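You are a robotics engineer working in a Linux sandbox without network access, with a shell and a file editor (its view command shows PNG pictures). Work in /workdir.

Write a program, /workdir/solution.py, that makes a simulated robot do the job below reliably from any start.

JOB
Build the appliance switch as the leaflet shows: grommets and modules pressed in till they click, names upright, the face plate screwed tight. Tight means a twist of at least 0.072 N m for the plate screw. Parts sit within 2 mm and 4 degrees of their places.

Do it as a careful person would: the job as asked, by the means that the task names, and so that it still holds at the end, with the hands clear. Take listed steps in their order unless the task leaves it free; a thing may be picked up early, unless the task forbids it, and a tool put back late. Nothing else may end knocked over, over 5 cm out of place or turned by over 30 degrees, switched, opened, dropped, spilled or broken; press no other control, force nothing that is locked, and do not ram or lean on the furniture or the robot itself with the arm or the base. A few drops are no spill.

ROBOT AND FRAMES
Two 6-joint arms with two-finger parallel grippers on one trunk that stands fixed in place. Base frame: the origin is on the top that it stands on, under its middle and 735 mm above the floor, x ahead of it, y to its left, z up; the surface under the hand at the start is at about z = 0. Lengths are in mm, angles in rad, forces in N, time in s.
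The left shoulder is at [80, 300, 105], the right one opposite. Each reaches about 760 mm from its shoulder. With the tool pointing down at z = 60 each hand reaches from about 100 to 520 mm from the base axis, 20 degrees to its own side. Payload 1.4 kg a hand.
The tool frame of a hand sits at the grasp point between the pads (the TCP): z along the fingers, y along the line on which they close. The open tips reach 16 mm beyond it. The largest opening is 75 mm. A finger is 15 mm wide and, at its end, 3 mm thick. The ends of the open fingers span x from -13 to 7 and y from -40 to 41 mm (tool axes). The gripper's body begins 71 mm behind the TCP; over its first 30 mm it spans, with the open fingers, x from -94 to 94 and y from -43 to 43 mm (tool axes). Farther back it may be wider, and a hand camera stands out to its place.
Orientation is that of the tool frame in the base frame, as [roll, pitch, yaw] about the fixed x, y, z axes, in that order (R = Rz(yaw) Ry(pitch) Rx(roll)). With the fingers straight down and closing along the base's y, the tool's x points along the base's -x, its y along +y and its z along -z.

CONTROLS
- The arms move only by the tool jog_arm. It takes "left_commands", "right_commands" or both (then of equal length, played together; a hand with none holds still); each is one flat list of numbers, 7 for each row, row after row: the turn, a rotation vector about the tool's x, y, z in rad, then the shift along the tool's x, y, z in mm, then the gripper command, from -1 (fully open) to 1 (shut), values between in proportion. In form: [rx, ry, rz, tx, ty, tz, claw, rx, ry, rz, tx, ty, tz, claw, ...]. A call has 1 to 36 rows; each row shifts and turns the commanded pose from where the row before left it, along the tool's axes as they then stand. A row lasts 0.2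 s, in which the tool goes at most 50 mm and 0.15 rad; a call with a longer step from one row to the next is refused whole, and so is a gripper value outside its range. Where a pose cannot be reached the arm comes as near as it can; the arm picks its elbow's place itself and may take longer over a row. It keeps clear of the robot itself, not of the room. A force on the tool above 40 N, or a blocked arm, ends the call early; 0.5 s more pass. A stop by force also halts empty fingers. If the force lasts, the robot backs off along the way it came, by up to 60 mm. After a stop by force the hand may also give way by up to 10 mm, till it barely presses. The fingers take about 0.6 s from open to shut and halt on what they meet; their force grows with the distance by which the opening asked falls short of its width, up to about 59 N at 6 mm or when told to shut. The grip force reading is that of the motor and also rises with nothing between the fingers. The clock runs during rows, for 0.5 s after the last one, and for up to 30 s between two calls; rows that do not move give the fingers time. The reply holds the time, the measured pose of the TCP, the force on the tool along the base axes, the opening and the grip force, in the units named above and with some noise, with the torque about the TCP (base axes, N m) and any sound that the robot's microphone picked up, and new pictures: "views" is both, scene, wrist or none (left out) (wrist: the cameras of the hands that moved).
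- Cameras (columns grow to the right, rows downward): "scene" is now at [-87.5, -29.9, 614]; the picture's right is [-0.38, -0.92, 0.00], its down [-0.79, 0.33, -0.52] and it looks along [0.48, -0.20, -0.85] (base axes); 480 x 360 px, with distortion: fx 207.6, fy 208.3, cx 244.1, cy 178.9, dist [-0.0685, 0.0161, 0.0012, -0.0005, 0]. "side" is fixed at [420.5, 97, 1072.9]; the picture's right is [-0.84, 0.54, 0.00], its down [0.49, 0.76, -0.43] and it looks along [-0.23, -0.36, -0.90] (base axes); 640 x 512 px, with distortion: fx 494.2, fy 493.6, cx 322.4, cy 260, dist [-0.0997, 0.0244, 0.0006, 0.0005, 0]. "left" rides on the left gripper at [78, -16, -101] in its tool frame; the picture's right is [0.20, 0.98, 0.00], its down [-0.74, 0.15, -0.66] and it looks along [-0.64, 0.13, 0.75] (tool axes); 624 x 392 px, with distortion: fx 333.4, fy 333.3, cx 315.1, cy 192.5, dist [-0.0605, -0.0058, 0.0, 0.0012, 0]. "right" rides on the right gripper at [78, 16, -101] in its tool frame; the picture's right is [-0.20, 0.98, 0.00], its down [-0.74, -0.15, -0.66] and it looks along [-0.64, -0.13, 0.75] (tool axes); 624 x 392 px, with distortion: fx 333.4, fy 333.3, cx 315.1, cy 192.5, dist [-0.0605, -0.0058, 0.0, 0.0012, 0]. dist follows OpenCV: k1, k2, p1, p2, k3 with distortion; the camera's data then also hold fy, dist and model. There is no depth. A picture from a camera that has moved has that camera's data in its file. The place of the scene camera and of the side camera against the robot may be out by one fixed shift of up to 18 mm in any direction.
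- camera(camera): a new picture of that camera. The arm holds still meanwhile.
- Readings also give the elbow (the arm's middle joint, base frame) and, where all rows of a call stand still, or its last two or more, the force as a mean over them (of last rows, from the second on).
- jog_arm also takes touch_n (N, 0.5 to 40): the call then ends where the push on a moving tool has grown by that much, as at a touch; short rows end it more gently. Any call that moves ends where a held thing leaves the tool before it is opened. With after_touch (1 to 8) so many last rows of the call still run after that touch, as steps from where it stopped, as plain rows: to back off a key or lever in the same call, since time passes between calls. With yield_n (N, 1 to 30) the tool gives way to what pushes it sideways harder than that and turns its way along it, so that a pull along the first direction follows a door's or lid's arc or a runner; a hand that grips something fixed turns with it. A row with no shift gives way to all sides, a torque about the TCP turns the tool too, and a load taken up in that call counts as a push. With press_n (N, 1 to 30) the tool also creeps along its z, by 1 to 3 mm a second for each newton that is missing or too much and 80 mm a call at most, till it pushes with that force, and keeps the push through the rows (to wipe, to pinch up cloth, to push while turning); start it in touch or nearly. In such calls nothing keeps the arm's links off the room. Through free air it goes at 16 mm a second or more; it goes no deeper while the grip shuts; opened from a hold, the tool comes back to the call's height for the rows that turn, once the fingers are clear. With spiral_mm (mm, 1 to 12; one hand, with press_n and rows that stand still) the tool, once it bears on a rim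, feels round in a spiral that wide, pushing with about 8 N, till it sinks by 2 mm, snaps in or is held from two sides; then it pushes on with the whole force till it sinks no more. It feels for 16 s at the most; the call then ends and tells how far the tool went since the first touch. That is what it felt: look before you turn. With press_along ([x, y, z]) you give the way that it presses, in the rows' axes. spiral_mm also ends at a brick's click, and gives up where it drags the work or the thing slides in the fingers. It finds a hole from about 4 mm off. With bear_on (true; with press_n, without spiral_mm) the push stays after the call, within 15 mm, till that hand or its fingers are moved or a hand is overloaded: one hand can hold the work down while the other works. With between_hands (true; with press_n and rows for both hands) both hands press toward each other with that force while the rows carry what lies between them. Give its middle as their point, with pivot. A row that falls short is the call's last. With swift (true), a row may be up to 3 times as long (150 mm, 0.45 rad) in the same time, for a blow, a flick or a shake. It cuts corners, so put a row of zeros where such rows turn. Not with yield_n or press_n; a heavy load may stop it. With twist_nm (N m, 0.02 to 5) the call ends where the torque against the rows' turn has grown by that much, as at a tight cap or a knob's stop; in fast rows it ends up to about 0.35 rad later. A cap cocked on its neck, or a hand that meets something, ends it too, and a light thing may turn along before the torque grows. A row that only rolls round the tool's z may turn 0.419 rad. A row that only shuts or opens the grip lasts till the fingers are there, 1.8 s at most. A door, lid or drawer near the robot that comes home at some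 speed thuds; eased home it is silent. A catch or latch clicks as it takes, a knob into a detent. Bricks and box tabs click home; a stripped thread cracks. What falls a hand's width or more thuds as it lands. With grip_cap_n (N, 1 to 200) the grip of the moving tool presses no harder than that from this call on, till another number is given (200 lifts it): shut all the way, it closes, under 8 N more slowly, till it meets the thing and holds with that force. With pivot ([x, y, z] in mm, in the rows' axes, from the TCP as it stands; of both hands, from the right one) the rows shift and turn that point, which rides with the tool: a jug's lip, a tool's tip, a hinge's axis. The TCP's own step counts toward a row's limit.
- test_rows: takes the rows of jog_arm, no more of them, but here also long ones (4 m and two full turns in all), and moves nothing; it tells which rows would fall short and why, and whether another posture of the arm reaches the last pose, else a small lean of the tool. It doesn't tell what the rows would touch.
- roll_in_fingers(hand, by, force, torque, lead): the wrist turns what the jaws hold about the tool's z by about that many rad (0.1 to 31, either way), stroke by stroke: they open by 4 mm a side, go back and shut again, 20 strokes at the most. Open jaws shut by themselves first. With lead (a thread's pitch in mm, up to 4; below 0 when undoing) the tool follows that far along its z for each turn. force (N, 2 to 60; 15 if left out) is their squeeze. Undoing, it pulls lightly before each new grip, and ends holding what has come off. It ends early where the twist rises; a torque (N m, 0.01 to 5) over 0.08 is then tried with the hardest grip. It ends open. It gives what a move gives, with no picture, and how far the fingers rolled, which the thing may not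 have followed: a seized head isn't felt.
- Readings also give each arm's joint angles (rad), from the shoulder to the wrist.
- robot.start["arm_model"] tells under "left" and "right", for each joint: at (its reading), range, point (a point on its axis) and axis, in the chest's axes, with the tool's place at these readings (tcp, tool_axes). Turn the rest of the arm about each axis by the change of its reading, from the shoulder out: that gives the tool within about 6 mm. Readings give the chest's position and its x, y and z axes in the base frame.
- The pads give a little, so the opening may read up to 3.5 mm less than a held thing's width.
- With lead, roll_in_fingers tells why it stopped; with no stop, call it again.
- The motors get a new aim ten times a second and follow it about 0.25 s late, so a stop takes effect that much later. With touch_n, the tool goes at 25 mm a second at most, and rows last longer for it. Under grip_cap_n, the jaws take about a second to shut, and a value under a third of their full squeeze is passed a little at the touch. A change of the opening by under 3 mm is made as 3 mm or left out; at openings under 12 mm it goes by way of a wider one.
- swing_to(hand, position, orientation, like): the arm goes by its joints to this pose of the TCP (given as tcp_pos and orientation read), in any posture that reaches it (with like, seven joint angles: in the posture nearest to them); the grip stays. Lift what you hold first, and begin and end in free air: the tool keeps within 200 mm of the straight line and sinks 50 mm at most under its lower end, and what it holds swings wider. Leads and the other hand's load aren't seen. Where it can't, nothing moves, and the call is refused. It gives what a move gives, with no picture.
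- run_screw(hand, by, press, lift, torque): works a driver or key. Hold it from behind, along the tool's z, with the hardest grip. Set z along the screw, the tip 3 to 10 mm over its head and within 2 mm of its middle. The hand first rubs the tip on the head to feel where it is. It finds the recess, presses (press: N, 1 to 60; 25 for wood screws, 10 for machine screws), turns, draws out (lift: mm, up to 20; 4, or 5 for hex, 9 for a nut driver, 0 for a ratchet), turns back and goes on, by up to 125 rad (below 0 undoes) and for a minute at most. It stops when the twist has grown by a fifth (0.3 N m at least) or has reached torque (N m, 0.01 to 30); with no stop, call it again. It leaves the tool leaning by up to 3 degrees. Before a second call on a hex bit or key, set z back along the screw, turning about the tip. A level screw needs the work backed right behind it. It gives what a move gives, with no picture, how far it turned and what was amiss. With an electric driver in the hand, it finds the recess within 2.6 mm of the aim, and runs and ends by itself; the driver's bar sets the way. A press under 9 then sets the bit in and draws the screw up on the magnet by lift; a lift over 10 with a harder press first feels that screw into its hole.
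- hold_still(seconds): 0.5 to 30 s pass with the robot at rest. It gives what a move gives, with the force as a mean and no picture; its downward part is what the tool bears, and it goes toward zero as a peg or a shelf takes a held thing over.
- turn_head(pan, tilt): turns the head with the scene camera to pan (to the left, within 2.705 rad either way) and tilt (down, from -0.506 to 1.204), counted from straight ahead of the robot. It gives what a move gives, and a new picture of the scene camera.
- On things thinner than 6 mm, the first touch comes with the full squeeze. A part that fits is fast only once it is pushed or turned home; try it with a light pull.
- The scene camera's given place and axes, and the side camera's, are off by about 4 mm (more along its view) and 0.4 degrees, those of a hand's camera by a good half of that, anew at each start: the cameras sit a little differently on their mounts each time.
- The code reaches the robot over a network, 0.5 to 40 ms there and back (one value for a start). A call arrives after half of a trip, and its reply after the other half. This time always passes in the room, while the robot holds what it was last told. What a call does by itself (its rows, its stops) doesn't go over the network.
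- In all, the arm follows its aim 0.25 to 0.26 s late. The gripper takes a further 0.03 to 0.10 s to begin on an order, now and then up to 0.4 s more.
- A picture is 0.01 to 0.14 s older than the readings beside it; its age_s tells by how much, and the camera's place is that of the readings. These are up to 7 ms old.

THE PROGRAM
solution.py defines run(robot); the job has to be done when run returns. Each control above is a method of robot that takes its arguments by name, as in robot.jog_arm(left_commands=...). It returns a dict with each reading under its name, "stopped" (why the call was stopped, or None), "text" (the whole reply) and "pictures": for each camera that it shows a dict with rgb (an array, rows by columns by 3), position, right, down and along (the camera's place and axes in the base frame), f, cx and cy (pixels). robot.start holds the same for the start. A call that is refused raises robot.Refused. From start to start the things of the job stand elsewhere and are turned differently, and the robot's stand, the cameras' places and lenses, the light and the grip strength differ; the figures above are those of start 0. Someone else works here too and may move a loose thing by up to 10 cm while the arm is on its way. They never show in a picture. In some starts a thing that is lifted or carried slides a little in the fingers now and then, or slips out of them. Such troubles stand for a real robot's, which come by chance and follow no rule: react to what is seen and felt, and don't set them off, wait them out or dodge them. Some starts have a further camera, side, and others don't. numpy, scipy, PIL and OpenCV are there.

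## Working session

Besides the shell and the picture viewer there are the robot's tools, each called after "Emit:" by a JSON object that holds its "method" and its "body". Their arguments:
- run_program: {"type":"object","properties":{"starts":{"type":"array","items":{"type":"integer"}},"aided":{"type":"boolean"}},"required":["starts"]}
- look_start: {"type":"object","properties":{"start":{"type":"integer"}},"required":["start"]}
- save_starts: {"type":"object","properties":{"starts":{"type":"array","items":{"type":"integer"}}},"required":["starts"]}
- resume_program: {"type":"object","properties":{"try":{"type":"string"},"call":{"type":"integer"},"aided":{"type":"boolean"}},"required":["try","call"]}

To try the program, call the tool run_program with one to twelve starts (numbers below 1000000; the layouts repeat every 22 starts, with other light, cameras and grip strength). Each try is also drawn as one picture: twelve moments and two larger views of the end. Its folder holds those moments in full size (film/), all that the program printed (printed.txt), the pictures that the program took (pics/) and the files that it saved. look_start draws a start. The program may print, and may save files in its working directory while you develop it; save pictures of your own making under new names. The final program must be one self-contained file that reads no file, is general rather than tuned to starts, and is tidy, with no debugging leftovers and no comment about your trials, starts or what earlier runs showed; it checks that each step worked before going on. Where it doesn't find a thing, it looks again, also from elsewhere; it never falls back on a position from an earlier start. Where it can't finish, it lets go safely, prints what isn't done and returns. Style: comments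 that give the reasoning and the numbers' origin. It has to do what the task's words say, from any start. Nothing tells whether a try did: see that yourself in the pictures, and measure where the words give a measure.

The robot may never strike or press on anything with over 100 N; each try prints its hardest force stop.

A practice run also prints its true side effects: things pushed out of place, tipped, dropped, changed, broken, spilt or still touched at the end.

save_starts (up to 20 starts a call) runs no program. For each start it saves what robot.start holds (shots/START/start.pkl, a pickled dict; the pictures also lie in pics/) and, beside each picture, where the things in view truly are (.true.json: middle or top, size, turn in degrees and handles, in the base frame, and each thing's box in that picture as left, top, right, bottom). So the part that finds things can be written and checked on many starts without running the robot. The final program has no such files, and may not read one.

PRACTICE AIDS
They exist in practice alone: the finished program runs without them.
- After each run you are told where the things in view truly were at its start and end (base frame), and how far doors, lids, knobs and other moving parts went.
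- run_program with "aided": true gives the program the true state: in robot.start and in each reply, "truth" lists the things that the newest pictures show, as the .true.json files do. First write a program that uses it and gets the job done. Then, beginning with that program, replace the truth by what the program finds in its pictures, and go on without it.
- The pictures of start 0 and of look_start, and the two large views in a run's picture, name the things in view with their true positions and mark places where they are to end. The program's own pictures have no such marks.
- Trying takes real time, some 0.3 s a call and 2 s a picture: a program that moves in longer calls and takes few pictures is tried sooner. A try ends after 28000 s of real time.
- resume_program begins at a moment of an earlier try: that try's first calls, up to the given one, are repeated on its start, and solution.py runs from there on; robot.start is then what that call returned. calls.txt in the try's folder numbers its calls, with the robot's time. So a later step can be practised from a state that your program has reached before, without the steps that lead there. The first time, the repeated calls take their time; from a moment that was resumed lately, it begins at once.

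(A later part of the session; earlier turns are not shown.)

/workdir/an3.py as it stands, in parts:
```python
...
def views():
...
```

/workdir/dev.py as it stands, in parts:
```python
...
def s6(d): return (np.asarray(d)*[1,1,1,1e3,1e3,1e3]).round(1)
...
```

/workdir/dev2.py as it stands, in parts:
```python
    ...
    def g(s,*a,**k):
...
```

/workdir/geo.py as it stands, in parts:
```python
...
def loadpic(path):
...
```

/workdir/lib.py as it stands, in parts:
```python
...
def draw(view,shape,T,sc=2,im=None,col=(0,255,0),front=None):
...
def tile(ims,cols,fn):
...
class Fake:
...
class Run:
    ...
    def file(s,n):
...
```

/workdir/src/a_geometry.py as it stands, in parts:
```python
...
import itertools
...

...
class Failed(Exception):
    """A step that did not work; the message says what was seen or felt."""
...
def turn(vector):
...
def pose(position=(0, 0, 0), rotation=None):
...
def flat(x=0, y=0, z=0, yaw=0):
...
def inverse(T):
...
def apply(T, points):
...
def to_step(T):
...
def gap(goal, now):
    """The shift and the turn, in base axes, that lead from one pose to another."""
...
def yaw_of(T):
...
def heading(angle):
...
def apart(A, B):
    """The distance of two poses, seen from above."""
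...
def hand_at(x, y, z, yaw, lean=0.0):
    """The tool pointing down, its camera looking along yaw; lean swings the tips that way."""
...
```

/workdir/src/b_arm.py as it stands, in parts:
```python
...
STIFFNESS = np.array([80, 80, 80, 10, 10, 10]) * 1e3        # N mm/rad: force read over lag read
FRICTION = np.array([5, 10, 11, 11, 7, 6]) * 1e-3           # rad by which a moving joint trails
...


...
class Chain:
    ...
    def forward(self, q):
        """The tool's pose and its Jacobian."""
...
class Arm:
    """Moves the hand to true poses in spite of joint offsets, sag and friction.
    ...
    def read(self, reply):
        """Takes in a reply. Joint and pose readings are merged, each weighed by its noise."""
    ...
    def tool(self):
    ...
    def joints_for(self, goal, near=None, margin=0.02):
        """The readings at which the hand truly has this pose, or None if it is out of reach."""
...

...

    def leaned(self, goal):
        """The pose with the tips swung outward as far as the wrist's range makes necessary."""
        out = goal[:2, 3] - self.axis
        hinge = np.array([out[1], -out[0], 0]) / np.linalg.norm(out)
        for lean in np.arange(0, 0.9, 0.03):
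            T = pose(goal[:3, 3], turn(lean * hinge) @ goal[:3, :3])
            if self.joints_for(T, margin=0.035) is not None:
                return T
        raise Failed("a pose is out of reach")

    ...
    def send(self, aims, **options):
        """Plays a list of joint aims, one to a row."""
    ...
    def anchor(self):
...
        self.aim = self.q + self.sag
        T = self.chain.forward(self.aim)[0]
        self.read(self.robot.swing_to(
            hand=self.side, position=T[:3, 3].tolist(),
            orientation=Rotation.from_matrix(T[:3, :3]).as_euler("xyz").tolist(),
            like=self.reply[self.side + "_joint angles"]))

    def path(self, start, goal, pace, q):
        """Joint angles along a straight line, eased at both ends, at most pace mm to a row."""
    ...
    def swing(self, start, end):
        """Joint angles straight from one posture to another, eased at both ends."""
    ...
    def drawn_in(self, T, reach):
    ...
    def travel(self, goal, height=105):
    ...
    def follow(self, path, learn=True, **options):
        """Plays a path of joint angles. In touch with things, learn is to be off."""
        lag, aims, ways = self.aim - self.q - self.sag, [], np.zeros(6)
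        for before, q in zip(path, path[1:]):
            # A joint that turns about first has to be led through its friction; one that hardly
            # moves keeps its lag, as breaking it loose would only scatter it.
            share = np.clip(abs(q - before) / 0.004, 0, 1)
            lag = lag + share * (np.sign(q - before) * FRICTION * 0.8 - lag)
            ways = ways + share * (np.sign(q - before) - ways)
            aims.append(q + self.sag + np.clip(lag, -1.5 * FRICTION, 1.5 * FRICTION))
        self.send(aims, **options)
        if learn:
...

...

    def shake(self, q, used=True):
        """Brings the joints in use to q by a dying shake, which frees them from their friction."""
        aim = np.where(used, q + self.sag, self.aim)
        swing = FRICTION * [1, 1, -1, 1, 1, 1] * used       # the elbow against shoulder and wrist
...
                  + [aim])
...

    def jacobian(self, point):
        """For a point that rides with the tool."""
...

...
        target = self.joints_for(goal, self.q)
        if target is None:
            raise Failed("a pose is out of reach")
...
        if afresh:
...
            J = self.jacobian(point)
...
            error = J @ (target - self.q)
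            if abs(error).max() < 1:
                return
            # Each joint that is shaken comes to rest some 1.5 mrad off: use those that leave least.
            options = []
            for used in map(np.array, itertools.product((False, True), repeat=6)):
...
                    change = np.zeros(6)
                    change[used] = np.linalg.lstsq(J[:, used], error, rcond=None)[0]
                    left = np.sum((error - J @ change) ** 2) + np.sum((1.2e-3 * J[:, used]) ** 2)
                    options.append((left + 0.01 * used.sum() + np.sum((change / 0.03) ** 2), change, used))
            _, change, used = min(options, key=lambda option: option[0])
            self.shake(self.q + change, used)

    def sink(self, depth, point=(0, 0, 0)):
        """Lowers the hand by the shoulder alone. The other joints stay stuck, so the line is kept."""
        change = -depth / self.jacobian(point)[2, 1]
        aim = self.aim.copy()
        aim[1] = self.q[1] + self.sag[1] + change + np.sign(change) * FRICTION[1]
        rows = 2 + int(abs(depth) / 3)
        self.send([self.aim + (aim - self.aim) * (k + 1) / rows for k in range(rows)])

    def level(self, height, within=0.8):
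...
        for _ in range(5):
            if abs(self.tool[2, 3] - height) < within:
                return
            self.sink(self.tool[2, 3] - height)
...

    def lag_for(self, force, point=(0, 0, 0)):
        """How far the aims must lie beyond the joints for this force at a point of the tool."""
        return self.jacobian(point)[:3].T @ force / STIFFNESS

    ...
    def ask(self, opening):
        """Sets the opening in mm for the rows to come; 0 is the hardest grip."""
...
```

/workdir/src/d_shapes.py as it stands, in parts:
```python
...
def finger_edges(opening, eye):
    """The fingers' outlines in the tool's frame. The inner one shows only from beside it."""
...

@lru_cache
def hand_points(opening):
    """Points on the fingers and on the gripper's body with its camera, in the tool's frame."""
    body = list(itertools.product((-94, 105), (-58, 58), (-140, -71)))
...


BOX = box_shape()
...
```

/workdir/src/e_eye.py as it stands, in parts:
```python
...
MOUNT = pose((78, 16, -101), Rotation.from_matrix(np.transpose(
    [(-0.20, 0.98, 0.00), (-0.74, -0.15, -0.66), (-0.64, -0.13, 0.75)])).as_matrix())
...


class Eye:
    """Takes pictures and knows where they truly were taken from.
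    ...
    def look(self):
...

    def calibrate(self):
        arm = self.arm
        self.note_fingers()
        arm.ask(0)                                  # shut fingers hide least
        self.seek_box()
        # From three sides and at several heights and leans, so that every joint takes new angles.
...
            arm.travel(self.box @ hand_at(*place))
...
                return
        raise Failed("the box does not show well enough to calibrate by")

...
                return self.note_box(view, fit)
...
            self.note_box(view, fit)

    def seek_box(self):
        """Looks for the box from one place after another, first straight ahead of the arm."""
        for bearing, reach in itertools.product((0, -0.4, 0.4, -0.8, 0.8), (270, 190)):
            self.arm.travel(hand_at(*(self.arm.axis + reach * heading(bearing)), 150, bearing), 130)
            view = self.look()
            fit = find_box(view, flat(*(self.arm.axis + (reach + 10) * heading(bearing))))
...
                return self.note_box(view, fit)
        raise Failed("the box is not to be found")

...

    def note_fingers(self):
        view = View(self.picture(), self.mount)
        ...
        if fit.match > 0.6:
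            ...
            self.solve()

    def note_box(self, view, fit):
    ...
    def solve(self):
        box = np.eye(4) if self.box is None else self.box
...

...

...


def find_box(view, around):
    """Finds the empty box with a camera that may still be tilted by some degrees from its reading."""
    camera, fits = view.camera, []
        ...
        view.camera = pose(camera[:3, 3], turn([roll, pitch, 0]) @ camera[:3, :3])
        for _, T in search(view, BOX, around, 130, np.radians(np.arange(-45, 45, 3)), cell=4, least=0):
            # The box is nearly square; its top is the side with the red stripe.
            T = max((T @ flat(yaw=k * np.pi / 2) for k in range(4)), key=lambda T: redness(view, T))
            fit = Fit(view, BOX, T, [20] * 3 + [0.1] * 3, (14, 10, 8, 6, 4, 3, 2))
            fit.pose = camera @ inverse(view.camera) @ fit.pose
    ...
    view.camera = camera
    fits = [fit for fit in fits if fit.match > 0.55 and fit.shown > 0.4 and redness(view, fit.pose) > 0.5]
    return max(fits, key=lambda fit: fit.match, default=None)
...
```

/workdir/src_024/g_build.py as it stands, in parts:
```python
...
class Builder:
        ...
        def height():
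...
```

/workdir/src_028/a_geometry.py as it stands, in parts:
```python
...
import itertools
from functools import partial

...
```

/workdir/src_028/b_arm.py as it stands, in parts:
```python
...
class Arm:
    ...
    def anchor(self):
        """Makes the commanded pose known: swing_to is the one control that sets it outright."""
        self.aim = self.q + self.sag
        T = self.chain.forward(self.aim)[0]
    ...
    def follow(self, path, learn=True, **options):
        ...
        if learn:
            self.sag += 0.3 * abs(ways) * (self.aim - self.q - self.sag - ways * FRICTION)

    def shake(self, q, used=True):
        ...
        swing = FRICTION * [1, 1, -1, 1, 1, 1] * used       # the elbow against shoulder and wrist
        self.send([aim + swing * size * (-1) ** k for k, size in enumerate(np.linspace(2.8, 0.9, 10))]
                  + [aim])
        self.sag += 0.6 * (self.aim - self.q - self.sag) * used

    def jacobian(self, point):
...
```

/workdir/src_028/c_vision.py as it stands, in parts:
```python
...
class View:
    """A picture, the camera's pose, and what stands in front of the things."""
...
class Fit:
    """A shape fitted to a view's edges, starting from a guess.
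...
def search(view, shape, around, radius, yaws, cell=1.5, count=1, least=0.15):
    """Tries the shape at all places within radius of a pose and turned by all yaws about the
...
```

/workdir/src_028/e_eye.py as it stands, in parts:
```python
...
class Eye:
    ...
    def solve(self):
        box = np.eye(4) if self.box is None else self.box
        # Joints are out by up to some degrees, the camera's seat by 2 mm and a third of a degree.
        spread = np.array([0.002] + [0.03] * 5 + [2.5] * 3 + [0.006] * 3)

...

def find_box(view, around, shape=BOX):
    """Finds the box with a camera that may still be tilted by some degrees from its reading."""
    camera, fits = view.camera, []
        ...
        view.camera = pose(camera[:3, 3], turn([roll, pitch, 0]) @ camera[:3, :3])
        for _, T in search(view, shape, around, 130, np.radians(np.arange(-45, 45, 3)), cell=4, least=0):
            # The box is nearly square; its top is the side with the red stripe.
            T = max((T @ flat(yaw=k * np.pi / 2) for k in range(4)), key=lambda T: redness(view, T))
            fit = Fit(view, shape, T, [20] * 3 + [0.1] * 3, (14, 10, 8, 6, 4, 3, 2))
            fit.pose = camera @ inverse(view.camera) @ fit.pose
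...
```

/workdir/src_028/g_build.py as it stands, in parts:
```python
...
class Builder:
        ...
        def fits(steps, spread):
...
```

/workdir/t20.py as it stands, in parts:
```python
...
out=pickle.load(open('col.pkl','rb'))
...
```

```bash
cd /workdir && cp -r src src_028 && python3 - <<'E'
import re
def sub(fn,a,b,cnt=1):
    s=open(fn).read(); assert s.count(a)>=1,(fn,a); assert cnt!=1 or s.count(a)==1,(fn,a,s.count(a)); open(fn,'w').write(s.replace(a,b))
f='src/b_arm.py'
sub(f,'''FRICTION = np.array([5, 10, 11, 11, 7, 6]) * 1e-3           # rad by which a moving joint trails
''','''FRICTION = np.array([5, 10, 11, 11, 7, 6]) * 1e-3           # rad by which a moving joint trails
MOST_SAG = 0.014                                            # rad; more than that is no sag but a touch
''')
sub(f,'''        """Makes the commanded pose known: swing_to is the one control that sets it outright."""
''','''        """Makes the commanded pose known again, as it shifts a little whenever the hand bears on
        something. swing_to is the one control that sets it outright."""
''')
sub(f,'''            self.sag += 0.3 * abs(ways) * (self.aim - self.q - self.sag - ways * FRICTION)
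''','''            self.learn(0.3 * abs(ways) * (self.aim - self.q - self.sag - ways * FRICTION))

    def learn(self, change):
        self.sag = np.clip(self.sag + change, -MOST_SAG, MOST_SAG)
''')
sub(f,'''        self.send([aim + swing * size * (-1) ** k for k, size in enumerate(np.linspace(2.8, 0.9, 10))]
                  + [aim])
        self.sag += 0.6 * (self.aim - self.q - self.sag) * used
''','''        way = self.swing(self.aim, aim) if abs(aim - self.aim).max() > 0.04 else []
        self.send(way + [aim + swing * size * (-1) ** k for k, size in enumerate(np.linspace(2.8, 0.9, 10))]
                  + [aim])
        self.learn(0.6 * (self.aim - self.q - self.sag) * used)
''')
s=open(f).read()
a=s.index('    def settle('); b=s.index('    def sink(')
s=s[:a]+'''    def settle(self, goal, point=(0, 0, 0), within=0.45, above=8.0, afresh=True):
        """Stops above a goal pose, on the arc on which sink() then brings a point of the tool to
        within so many mm of where the goal has it."""
        allowed = np.array([within, within, 2.5, 0.015, 0.015, 0.008])
        target = self.joints_for(goal, self.q)
        if target is None:
            raise Failed("a pose is out of reach")
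        target[1] += above / self.jacobian(point)[2, 1]
        if afresh:
            self.shake(target)
        for _ in range(7):
            # What is left of an error once the shoulder has brought the point down, and the height.
            J = self.jacobian(point)
            J = (J - np.outer(J[:, 1] * [1, 1, 0, 1, 1, 1], J[2]) / J[2, 1]) / allowed[:, None]
            error = J @ (target - self.q)
            if abs(error).max() < 1:
                return
            # Each joint that is shaken comes to rest some 1.5 mrad off: use those that leave least.
            options = []
            for used in map(np.array, itertools.product((False, True), repeat=6)):
                if used.any():
                    change = np.zeros(6)
                    change[used] = np.linalg.lstsq(J[:, used], error, rcond=None)[0]
                    left = np.sum((error - J @ change) ** 2) + np.sum((1.2e-3 * J[:, used]) ** 2)
                    options.append((left + 0.01 * used.sum() + np.sum((change / 0.03) ** 2), change, used))
            _, change, used = min(options, key=lambda option: option[0])
            self.shake(self.q + change, used)

'''+s[b:]
a=s.index('    def level('); b=s.index('    def lag_for(')
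s=s[:a]+'''    def level(self, height, within=0.8):
        """Brings the TCP to a height that it is near already, unless something is in the way."""
        sag = self.sag
        for _ in range(5):
            if abs(self.tool[2, 3] - height) < within:
                return
            self.sink(self.tool[2, 3] - height)
            self.learn(np.eye(6)[1] * 0.7 * np.clip(height - self.tool[2, 3], -2, 2) / self.jacobian((0, 0, 0))[2, 1])
        self.sag = sag

'''+s[b:]
s=s.replace('''    def leaned(self, goal):''','''    def outline(self, T, opening):
        """Points on the hand at T, and on the wrist's motor: 168 mm behind the TCP that sticks out
        from the roll axis by 100 mm, always away from the arm's foot."""
        hub = apply(T, (-44, 0, -168))
        side = np.r_[heading(np.arctan2(*(hub[:2] - self.axis)[::-1]) + np.pi / 2), 0]
        axes = np.array([np.cross(T[:3, 2], side), side, T[:3, 2]])
        motor = np.array(list(itertools.product(range(0, 106, 15), (-34, -12, 12, 34), (-34, 34))))
        return np.vstack([apply(T, hand_points(opening)), hub + motor @ axes])

    def leaned(self, goal):''')
open(f,'w').write(s)

f='src/d_shapes.py'
sub(f,'def hand_points(opening):','@lru_cache\ndef hand_points(opening):')
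sub('src/a_geometry.py','from functools import partial','from functools import lru_cache, partial')

f='src/e_eye.py'
s=open(f).read()
a=s.index('    def calibrate('); b=s.index('    def note_fingers(')
s=s[:a]+'''    def calibrate(self):
        arm = self.arm
        self.note_fingers()
        arm.ask(0)                                  # shut fingers hide least
        self.seek_box()
        # From three sides and at several heights and leans, so that every joint takes new angles.
        # The places that show most of the box come first, while the least is known.
        for place in 2 * ((-100, -60, 200, 0.2, 0.2), (-140, 30, 145, -0.3), (-40, -40, 140, -1.5),
                          (40, 0, 125, -1.6), (0, 40, 140, 1.5), (-70, 60, 125, 1.2), (0, -20, 110, -1.57)):
            arm.travel(self.box @ hand_at(*place))
            self.sight_box(self.look())
            if sum(q is not None for q, _, _ in self.sightings) == 8:
                return
        raise Failed("the box does not show well enough to calibrate by")

    def sight_box(self, view):
        """Fits the box, whose many parallel edges are easily confused: it tries out how the hand
        may be turned against its reading until nearly every edge fits."""
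        turns = itertools.product((0, -0.04, 0.04), (0, -0.04, 0.04), (0, -0.04, 0.04, -0.08, 0.08))
        wrist = self.arm.tool @ pose((-44, 0, -168))
        for turned in sorted(turns, key=np.linalg.norm):
            guess = wrist @ pose(rotation=turn(turned)) @ inverse(wrist) @ self.box
            fit = Fit(view, BOX, guess, [8] * 3 + [0.05] * 3, (12, 8, 6, 4, 3, 2))
            if fit.match > CLEAR:
                return self.note_box(view, fit)
        fit = find_box(view, self.box)
        if fit and fit.match > CLEAR:
            if apart(fit.pose, self.box) > 25:      # it has been moved: the earlier pictures are void
                self.box, self.sightings = None, [seen for seen in self.sightings if seen[0] is None]
            self.note_box(view, fit)

    def seek_box(self):
        """Looks for the box from one place after another, first straight ahead of the arm."""
        for bearing, reach in itertools.product((0, -0.4, 0.4, -0.8, 0.8), (270, 190)):
            self.arm.travel(hand_at(*(self.arm.axis + reach * heading(bearing)), 150, bearing), 130)
            view = self.look()
            fit = find_box(view, flat(*(self.arm.axis + (reach + 10) * heading(bearing))))
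            if fit and fit.match > CLEAR:
                return self.note_box(view, fit)
        raise Failed("the box is not to be found")

    def find_box_again(self, shape):
        """For a box that has been moved, with all that is in it by now."""
        for place in ((-110, 0, 150, 0), (-40, -60, 150, -1.4), (-40, 60, 150, 1.4)):
            self.arm.travel(self.arm.drawn_in(self.box @ hand_at(*place), self.arm.ring), 130)
            view = self.look()
            fit = max((Fit(view, shape, T, [5] * 3 + [0.02] * 3, (10, 8, 6, 4, 3, 2)) for T in
                       [self.box] + box_places(view, shape, self.box)), key=lambda fit: fit.match)
            if fit.match > 0.68 and fit.shown > 0.3:
                self.box = flat(*fit.pose[:2, 3], 0, yaw_of(fit.pose))
                return
        raise Failed("the box is not to be found")

'''+s[b:]
s=s.replace('''        # Joints are out by up to some degrees, the camera's seat by 2 mm and a third of a degree.
        spread = np.array([0.002] + [0.03] * 5 + [2.5] * 3 + [0.006] * 3)''','''        # Joints are out by up to some degrees, the wrist's most; the camera's seat by 2 mm and a
        # third of a degree. An offset of the first joint does no harm, as it turns all alike.
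        spread = np.array([0.002, 0.02, 0.02, 0.04, 0.03, 0.05] + [2.5] * 3 + [0.006] * 3)''')
s=s.replace('''def find_box(view, around, shape=BOX):
    """Finds the box with''','''def box_places(view, shape, box):
    """Where a box may be that has been pushed by up to 10 cm and turned a little."""
    return [T for _, T in search(view, shape, box, 110, np.arange(-0.6, 0.61, 0.04), 3, 3, 0)]


def find_box(view, around):
    """Finds the empty box with''')
s=s.replace('search(view, shape, around, 130','search(view, BOX, around, 130').replace('fit = Fit(view, shape, T, [20] * 3','fit = Fit(view, BOX, T, [20] * 3')
s=s.replace('''[(-0.20, 0.98, 0.00), (-0.74, -0.15, -0.66), (-0.64, -0.13, 0.75)])).as_matrix())
''','''[(-0.20, 0.98, 0.00), (-0.74, -0.15, -0.66), (-0.64, -0.13, 0.75)])).as_matrix())
CLEAR = 0.82        # the empty box fits with over 0.87 of its points, on the wrong edges with up to 0.75
''')
open(f,'w').write(s)
E
cat > t40.py <<'E'
from t13 import *
# offline replay of the calibration on recorded views
for d in sys.argv[1:]:
    r=Run('runs/'+d); st=dict(r.start); st['pictures']={'right':None}
    arm=Arm(Fake(st),'right'); eye=Eye(arm)
    fs=sorted(glob.glob(r.d+'/pics/*_right.png'),key=lambda f:int(os.path.basename(f).split('_')[0]))
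    arm.robot.pic=loadpic(fs[1]); eye.note_fingers(); t=time.time(); out=[]
    for n in (0,6,1,2,3,4,5,7):
        arm.robot.pic=loadpic(r.file(n)); arm.q=r.views[n]['q']; arm.opening=r.views[n]['opening']; v=eye.look(); k=len(eye.sightings)
        if n==0:
            f=find_box(v,flat(340,-300)); out.append(f'{f.match:.2f}'); eye.note_box(v,f)
        else: eye.sight_box(v); out.append(len(eye.sightings)-k)
    print(d,*out,(arm.offsets*1e3).round(),s6(to_step(eye.box))[[0,1,5]],f'{time.time()-t:.0f}s',flush=True)
E
(python3 t40.py 028_start37 028_start39 028_start42 028_start34 024_start12 024_start13 024_start17 028_start40 > o1.txt &
python3 t40.py 024_start15 028_start47 028_start33 028_start36 028_start38 028_start41 028_start43 028_start46 > o2.txt; wait); cat o1.txt o2.txt
```

```text
028_start37 0.95 1 1 1 1 1 1 1 [ -0. -13.  -7.  48.  -6. -26.] [ 345.7 -296.1   -2.5] 2s
028_start39 0.98 1 1 1 1 1 1 1 [  0.  -5.  17.  27.  12. -89.] [ 345.1 -299.7    5.1] 2s
028_start42 0.99 1 1 1 1 1 1 1 [ 0. -6.  9.  4. 26. 62.] [ 352.3 -295.5   -8. ] 2s
028_start34 0.95 1 1 1 1 1 1 1 [-0. -8. 20. 23. 11. 91.] [ 345.9 -291.8   -2.5] 2s
024_start12 0.94 1 1 1 1 1 1 1 [-0. -8. 20. 23. 11. 88.] [ 345.9 -291.9   -2.1] 2s
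024_start13 0.94 1 1 1 1 1 1 1 [-0. -3.  8. -4. -4. 82.] [ 354.3 -290.5    2.5] 2s
024_start17 0.97 1 1 1 1 1 1 1 [  0.  -3.  13.  29.  11. -90.] [ 345.8 -299.4    6.6] 2s
028_start40 0.99 1 1 1 1 1 1 1 [  0.  -3.  -2. -81. -13.  30.] [ 375.2 -293.2    8.8] 2s
024_start15 0.96 1 1 1 1 1 1 1 [ -0.  -7.  16.  18.  -5. -44.] [ 347.3 -295.8    8.1] 2s
028_start47 0.99 1 1 1 1 1 1 1 [  0.  -5.  20.  53. -23. -48.] [ 337.9 -293.3    9.1] 2s
028_start33 1.00 1 1 1 1 1 1 1 [ -0.  -6.   7. -19.  24.  49.] [ 358.  -296.1   -6.7] 2s
028_start36 0.97 1 1 1 1 1 1 1 [  0.  -9.  24.  30.  -4. -38.] [ 342.3 -295.2   -1.9] 2s
028_start38 0.95 1 1 1 1 1 1 1 [ -0.  -3.   7.   3. -15.   6.] [ 352.8 -292.4    7.3] 2s
028_start41 0.94 1 1 1 1 1 1 1 [ -0.  -7.  16.  14. -20.  -9.] [ 348.2 -292.2   11.9] 2s
028_start43 0.97 1 1 1 1 1 1 1 [  0.  -5.  12.  13.  18. -36.] [ 349.8 -298.4   -4.4] 2s
028_start46 0.98 1 1 1 1 1 1 1 [ -0.  -4.  17.  41. -11.  27.] [ 342.3 -291.7    2.5] 2s
```

```bash
cd /workdir && python3 - <<'E'
f='src/e_eye.py'
s=open(f).read()
a=s.index('        wrist = self.arm.tool'); b=s.index('    def seek_box(')
s=s[:a]+'''        wrist, fits = self.arm.tool @ pose((-44, 0, -168)), []
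        for turned in sorted(turns, key=np.linalg.norm):
            guess = wrist @ pose(rotation=turn(turned)) @ inverse(wrist) @ self.box
            fits.append(Fit(view, BOX, guess, [8] * 3 + [0.05] * 3, (12, 8, 6, 4, 3, 2)))
            if fits[-1].match > 0.95:
                break
        fit = max(fits, key=lambda fit: fit.match)
        if fit.match < CLEAR:
            fit = find_box(view, self.box)
        if fit:
            if apart(fit.pose, self.box) > 35:      # it has been moved: the earlier pictures are void
                self.box, self.sightings = None, [seen for seen in self.sightings if seen[0] is None]
            self.note_box(view, fit)

'''+s[b:]
s=s.replace('if fit and fit.match > CLEAR:','if fit:').replace('fit.match > 0.55 and fit.shown > 0.4 and redness','fit.match > CLEAR and fit.shown > 0.4 and redness')
s=s.replace("CLEAR = 0.82        # the empty box fits with over 0.87 of its points, on the wrong edges with up to 0.75","CLEAR = 0.86        # the share of the empty box's edge points that must fit; the right fit has over 0.9")
open(f,'w').write(s)
E
(python3 t40.py 028_start37 028_start39 028_start42 028_start34 024_start12 024_start13 024_start17 028_start40 > o1.txt &
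python3 t40.py 024_start15 028_start47 028_start33 028_start36 028_start38 028_start41 028_start43 028_start46 > o2.txt; wait); cat o1.txt o2.txt
```

```text
028_start37 0.95 1 1 1 1 1 1 1 [ -0. -13.  -7.  48.  -6. -25.] [ 345.6 -296.1   -3.1] 8s
028_start39 0.98 1 1 1 1 1 1 1 [ -0.  -5.  17.  27.  12. -88.] [ 344.9 -299.7    4.5] 5s
028_start42 0.99 1 1 1 1 1 1 1 [-0. -6.  9.  4. 26. 62.] [ 352.3 -295.5   -8. ] 7s
028_start34 0.95 1 1 1 1 1 1 1 [-0. -8. 20. 23. 11. 91.] [ 345.9 -291.8   -2.5] 4s
024_start12 0.94 1 1 1 1 1 1 1 [-0. -8. 20. 23. 11. 88.] [ 345.9 -291.9   -2.1] 3s
024_start13 0.94 1 1 1 1 1 1 1 [-0. -3.  8. -4. -4. 82.] [ 354.3 -290.5    2.5] 3s
024_start17 0.97 1 1 1 1 1 1 1 [ -0.  -3.  13.  29.  11. -90.] [ 345.8 -299.4    6.5] 6s
028_start40 0.99 1 1 1 1 1 1 1 [  0.  -3.  -2. -81. -13.  30.] [ 375.2 -293.2    8.8] 3s
024_start15 0.96 1 1 1 1 1 1 1 [ -0.  -7.  17.  18.  -5. -43.] [ 347.1 -295.7    7.6] 5s
028_start47 0.99 1 1 1 1 1 1 1 [  0.  -5.  20.  53. -23. -48.] [ 337.9 -293.3    9.1] 3s
028_start33 1.00 1 1 1 1 1 1 1 [  0.  -6.   7. -19.  24.  49.] [ 358.  -296.1   -6.8] 7s
028_start36 0.97 1 1 1 1 1 1 1 [  0.  -9.  24.  30.  -4. -38.] [ 342.3 -295.2   -1.9] 4s
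028_start38 0.95 1 1 1 1 1 1 1 [ -0.  -3.   7.   3. -15.   6.] [ 352.8 -292.4    7.3] 3s
028_start41 0.94 1 1 1 1 1 1 1 [ -0.  -7.  16.  14. -20.  -9.] [ 348.2 -292.2   11.8] 3s
028_start43 0.97 1 1 1 1 1 1 1 [ -0.  -5.  12.  13.  18. -36.] [ 349.8 -298.4   -4.4] 4s
028_start46 0.98 1 1 1 1 1 1 1 [ -0.  -4.  17.  41. -11.  27.] [ 342.3 -291.7    2.4] 5s
```

```bash
cd /workdir && cat > t41.py <<'E'
from t13 import *
for d in ('028_start37','024_start15'):
    r=Run('runs/'+d); st=dict(r.start); st['pictures']={'right':None}
    arm=Arm(Fake(st),'right'); eye=Eye(arm)
    fs=sorted(glob.glob(r.d+'/pics/*_right.png'),key=lambda f:int(os.path.basename(f).split('_')[0]))
    arm.robot.pic=loadpic(fs[1]); eye.note_fingers(); V=[]
    nb=eye.note_box; eye.note_box=lambda v,f:(V.append((v,f)),nb(v,f))
    for n in (0,6,1,2,3,4,5,7):
        arm.robot.pic=loadpic(r.file(n)); arm.q=r.views[n]['q']; arm.opening=r.views[n]['opening']; v=eye.look()
        if n==0: eye.note_box(v,find_box(v,flat(340,-300)))
        else: eye.sight_box(v)
    print(d,s6(to_step(inverse(MOUNT)@eye.mount)))
    for (q,seen,w),(v,f) in zip(eye.sightings[1:],V):
        C=arm.chain.forward(q+arm.offsets)[0]@eye.mount; print('  ',q,round(f.match,2),s6(gap(C@seen,eye.box)))
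E
python3 t41.py
```

```text
028_start37 [ 1.  -2.7 -0.3 -0.6  4.7 -3.8]
   [ 0.    0.16  1.55  1.43  1.56 -0.  ] 0.95 [-1.4 -0.2 -0.3 -1.9  5.8  0.5]
   [-0.28 -0.22  1.72  1.44  1.49 -0.44] 0.95 [ 2.  -1.5  0.1 -2.6  2.  -5.7]
   [ 0.12 -0.28  2.01  1.39  1.58  0.45] 0.89 [-0.1 -1.8 -0.8  2.5 -0.4 -2.1]
   [-0.31 -0.01  1.8   1.33  1.59  1.22] 0.92 [-0.4 -2.6 -0.1 -2.   0.5 -4.1]
   [-0.13  0.23  1.59  1.28  1.58  1.51] 0.96 [-1.5  1.1  0.5  3.6  3.   0.8]
   [ 0.29  0.13  1.65  1.34  1.57 -1.18] 0.97 [-0.3  1.8  0.5  4.5  1.6  0.7]
   [ 0.41 -0.05  1.9   1.27  1.59 -0.76] 0.95 [ 1.   1.6  0.2  6.4 -2.2  0.2]
   [-0.21  0.11  1.79  1.22  1.58  1.39] 0.98 [-0.3 -0.6 -0.  -2.7 -1.  -0.1]
024_start15 [ 0.8  2.5  3.6  1.1 -2.6  7.5]
   [0.   0.16 1.55 1.43 1.56 0.  ] 0.96 [-1.2  0.  -0.3 -1.5  3.2  1. ]
   [-0.27 -0.24  1.7   1.48  1.49 -0.44] 0.95 [ 0.2 -2.3 -0.1 -4.2  3.1 -4.6]
   [ 0.13 -0.3   2.    1.43  1.58  0.47] 0.95 [-0.2  0.3  0.1 -0.7 -0.5 -1.4]
   [-0.31 -0.03  1.78  1.36  1.58  1.22] 0.95 [ 0.4 -1.5 -0.1 -1.1 -0.5 -3.3]
   [-0.12  0.21  1.58  1.31  1.57  1.52] 0.95 [-0.5  0.8  0.2  2.3  0.3  0.9]
   [ 0.3   0.12  1.64  1.36  1.58 -1.16] 0.96 [0.2 0.2 0.  3.8 1.  2.2]
   [ 0.42 -0.05  1.86  1.31  1.57 -0.75] 0.96 [-0.3  1.3 -0.2  7.1  1.2  0.5]
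   [-0.21  0.09  1.79  1.24  1.57  1.4 ] 0.96 [ 0.4 -0.1 -0.2 -4.7 -2.6  1.3]
```

```bash
cd /workdir && cat > t42.py <<'E'
from t13 import *
ims=[]
for d in sorted(glob.glob('runs/028_start*'))+sorted(glob.glob('runs/024_start*')):
    r=Run(d); fs=sorted(glob.glob(r.d+'/pics/*_right.png'),key=lambda f:int(os.path.basename(f).split('_')[0]))
    v=View(loadpic(fs[1]),MOUNT); sh=finger_edges(r.log[0][2]['right_opening'],MOUNT[:3,3])
    f=Fit(v,sh,np.eye(4),[2.5]*3+[.005]*3,(10,8,6,4,3,2))
    fits=[Fit(v,sh,pose(p),[2.5]*3+[.005]*3,(6,4,3,2)) for p in itertools.product((-3,0,3),repeat=3)]; g=max(fits,key=lambda f:f.match)
    print(d[5:],f'{f.match:.2f}',s6(to_step(f.pose)),f'{g.match:.2f}',s6(to_step(g.pose)))
    if d[-2:] in('37','41'): ims.append(draw(v,sh,f.pose,2)[200:])
tile(ims,1,'v/a.png')
E
python3 t42.py
```

```text
028_start33 0.98 [-0.4  0.5  0.3 -4.   2.2 -4.3] 1.00 [-0.4  0.5  0.3 -4.2  1.9 -4.2]
028_start34 0.98 [-1.9  1.5  0.9  6.2  1.7 -6.7] 0.98 [-1.9  1.5  0.9  6.2  1.6 -6.7]
028_start36 0.98 [-0.8  1.3  0.9  1.8  2.7 -0.2] 0.98 [-0.8  1.3  0.8  1.8  2.8 -0.1]
028_start37 0.63 [ 1.3 -0.1 -1.8 -0.   0.3  3.9] 0.96 [-3.3 -3.7  6.   1.9  3.  -1.3]
028_start38 0.98 [-0.1  1.2  3.1  1.2  1.2 -2.2] 0.98 [-0.1  1.2  3.1  1.3  1.  -2.2]
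028_start39 1.00 [ 1.7  1.4 -0.2  0.5  5.  -1.7] 1.00 [ 1.7  1.4 -0.2  0.5  5.  -1.7]
028_start40 0.98 [ 2.2 -1.7  0.3  5.3  6.2 -0.3] 1.00 [ 2.2 -1.7  0.3  5.2  6.2 -0.5]
028_start41 0.98 [-2.7 -1.5  3.6  3.5  2.1 -3.7] 0.98 [-2.7 -1.5  3.6  3.4  2.1 -3.9]
028_start42 0.98 [ 0.3  1.1  1.7 -0.7  0.2 -0.1] 0.98 [ 0.3  1.1  1.7 -0.8  0.4 -0.1]
028_start43 0.98 [ 2.9  1.1  0.1  2.6  3.2 -3.4] 0.98 [ 2.9  1.1  0.1  2.3  3.3 -3.7]
028_start46 0.98 [-0.7  0.6  1.3  1.4  3.2 -0.8] 0.98 [-0.7  0.6  1.3  1.4  3.1 -0.8]
028_start47 0.98 [ 2.2 -0.9  0.9  2.9  5.5 -3.7] 0.98 [ 2.2 -0.9  0.9  2.9  5.3 -3.8]
024_start11 0.96 [ 2.2  0.2 -2.   2.3  2.5 -2.5] 0.96 [ 2.2  0.2 -2.   2.4  2.5 -2.4]
024_start12 0.98 [-0.9 -2.5  4.4  4.3  2.5  0.8] 0.98 [-0.9 -2.5  4.4  4.3  2.4  0.8]
024_start13 0.96 [-3.7  0.1  2.2  2.3  5.5 -4. ] 0.96 [-3.7  0.1  2.2  2.3  5.4 -4. ]
024_start14 0.96 [ 0.1 -2.8  1.8  3.3  0.3 -0.5] 0.96 [ 0.1 -2.8  1.8  3.3  0.4 -0.5]
024_start15 0.94 [ 4.2  0.4 -1.1  4.4  1.9 -6.7] 0.96 [ 4.2  0.4 -1.1  4.5  1.8 -6.6]
024_start16 0.98 [-4.1  1.1  1.9  0.8  3.4 -4.3] 0.98 [-4.   1.1  1.9  0.7  3.3 -4.6]
024_start17 0.96 [ 3.   1.5  1.8  2.7  6.  -5.1] 0.96 [ 3.   1.5  1.8  2.7  6.  -5.1]
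024_start18 0.94 [ 0.3 -1.6  2.8  4.6  2.1 -2.5] 0.96 [ 0.3 -1.7  2.8  4.5  2.1 -2.7]
```

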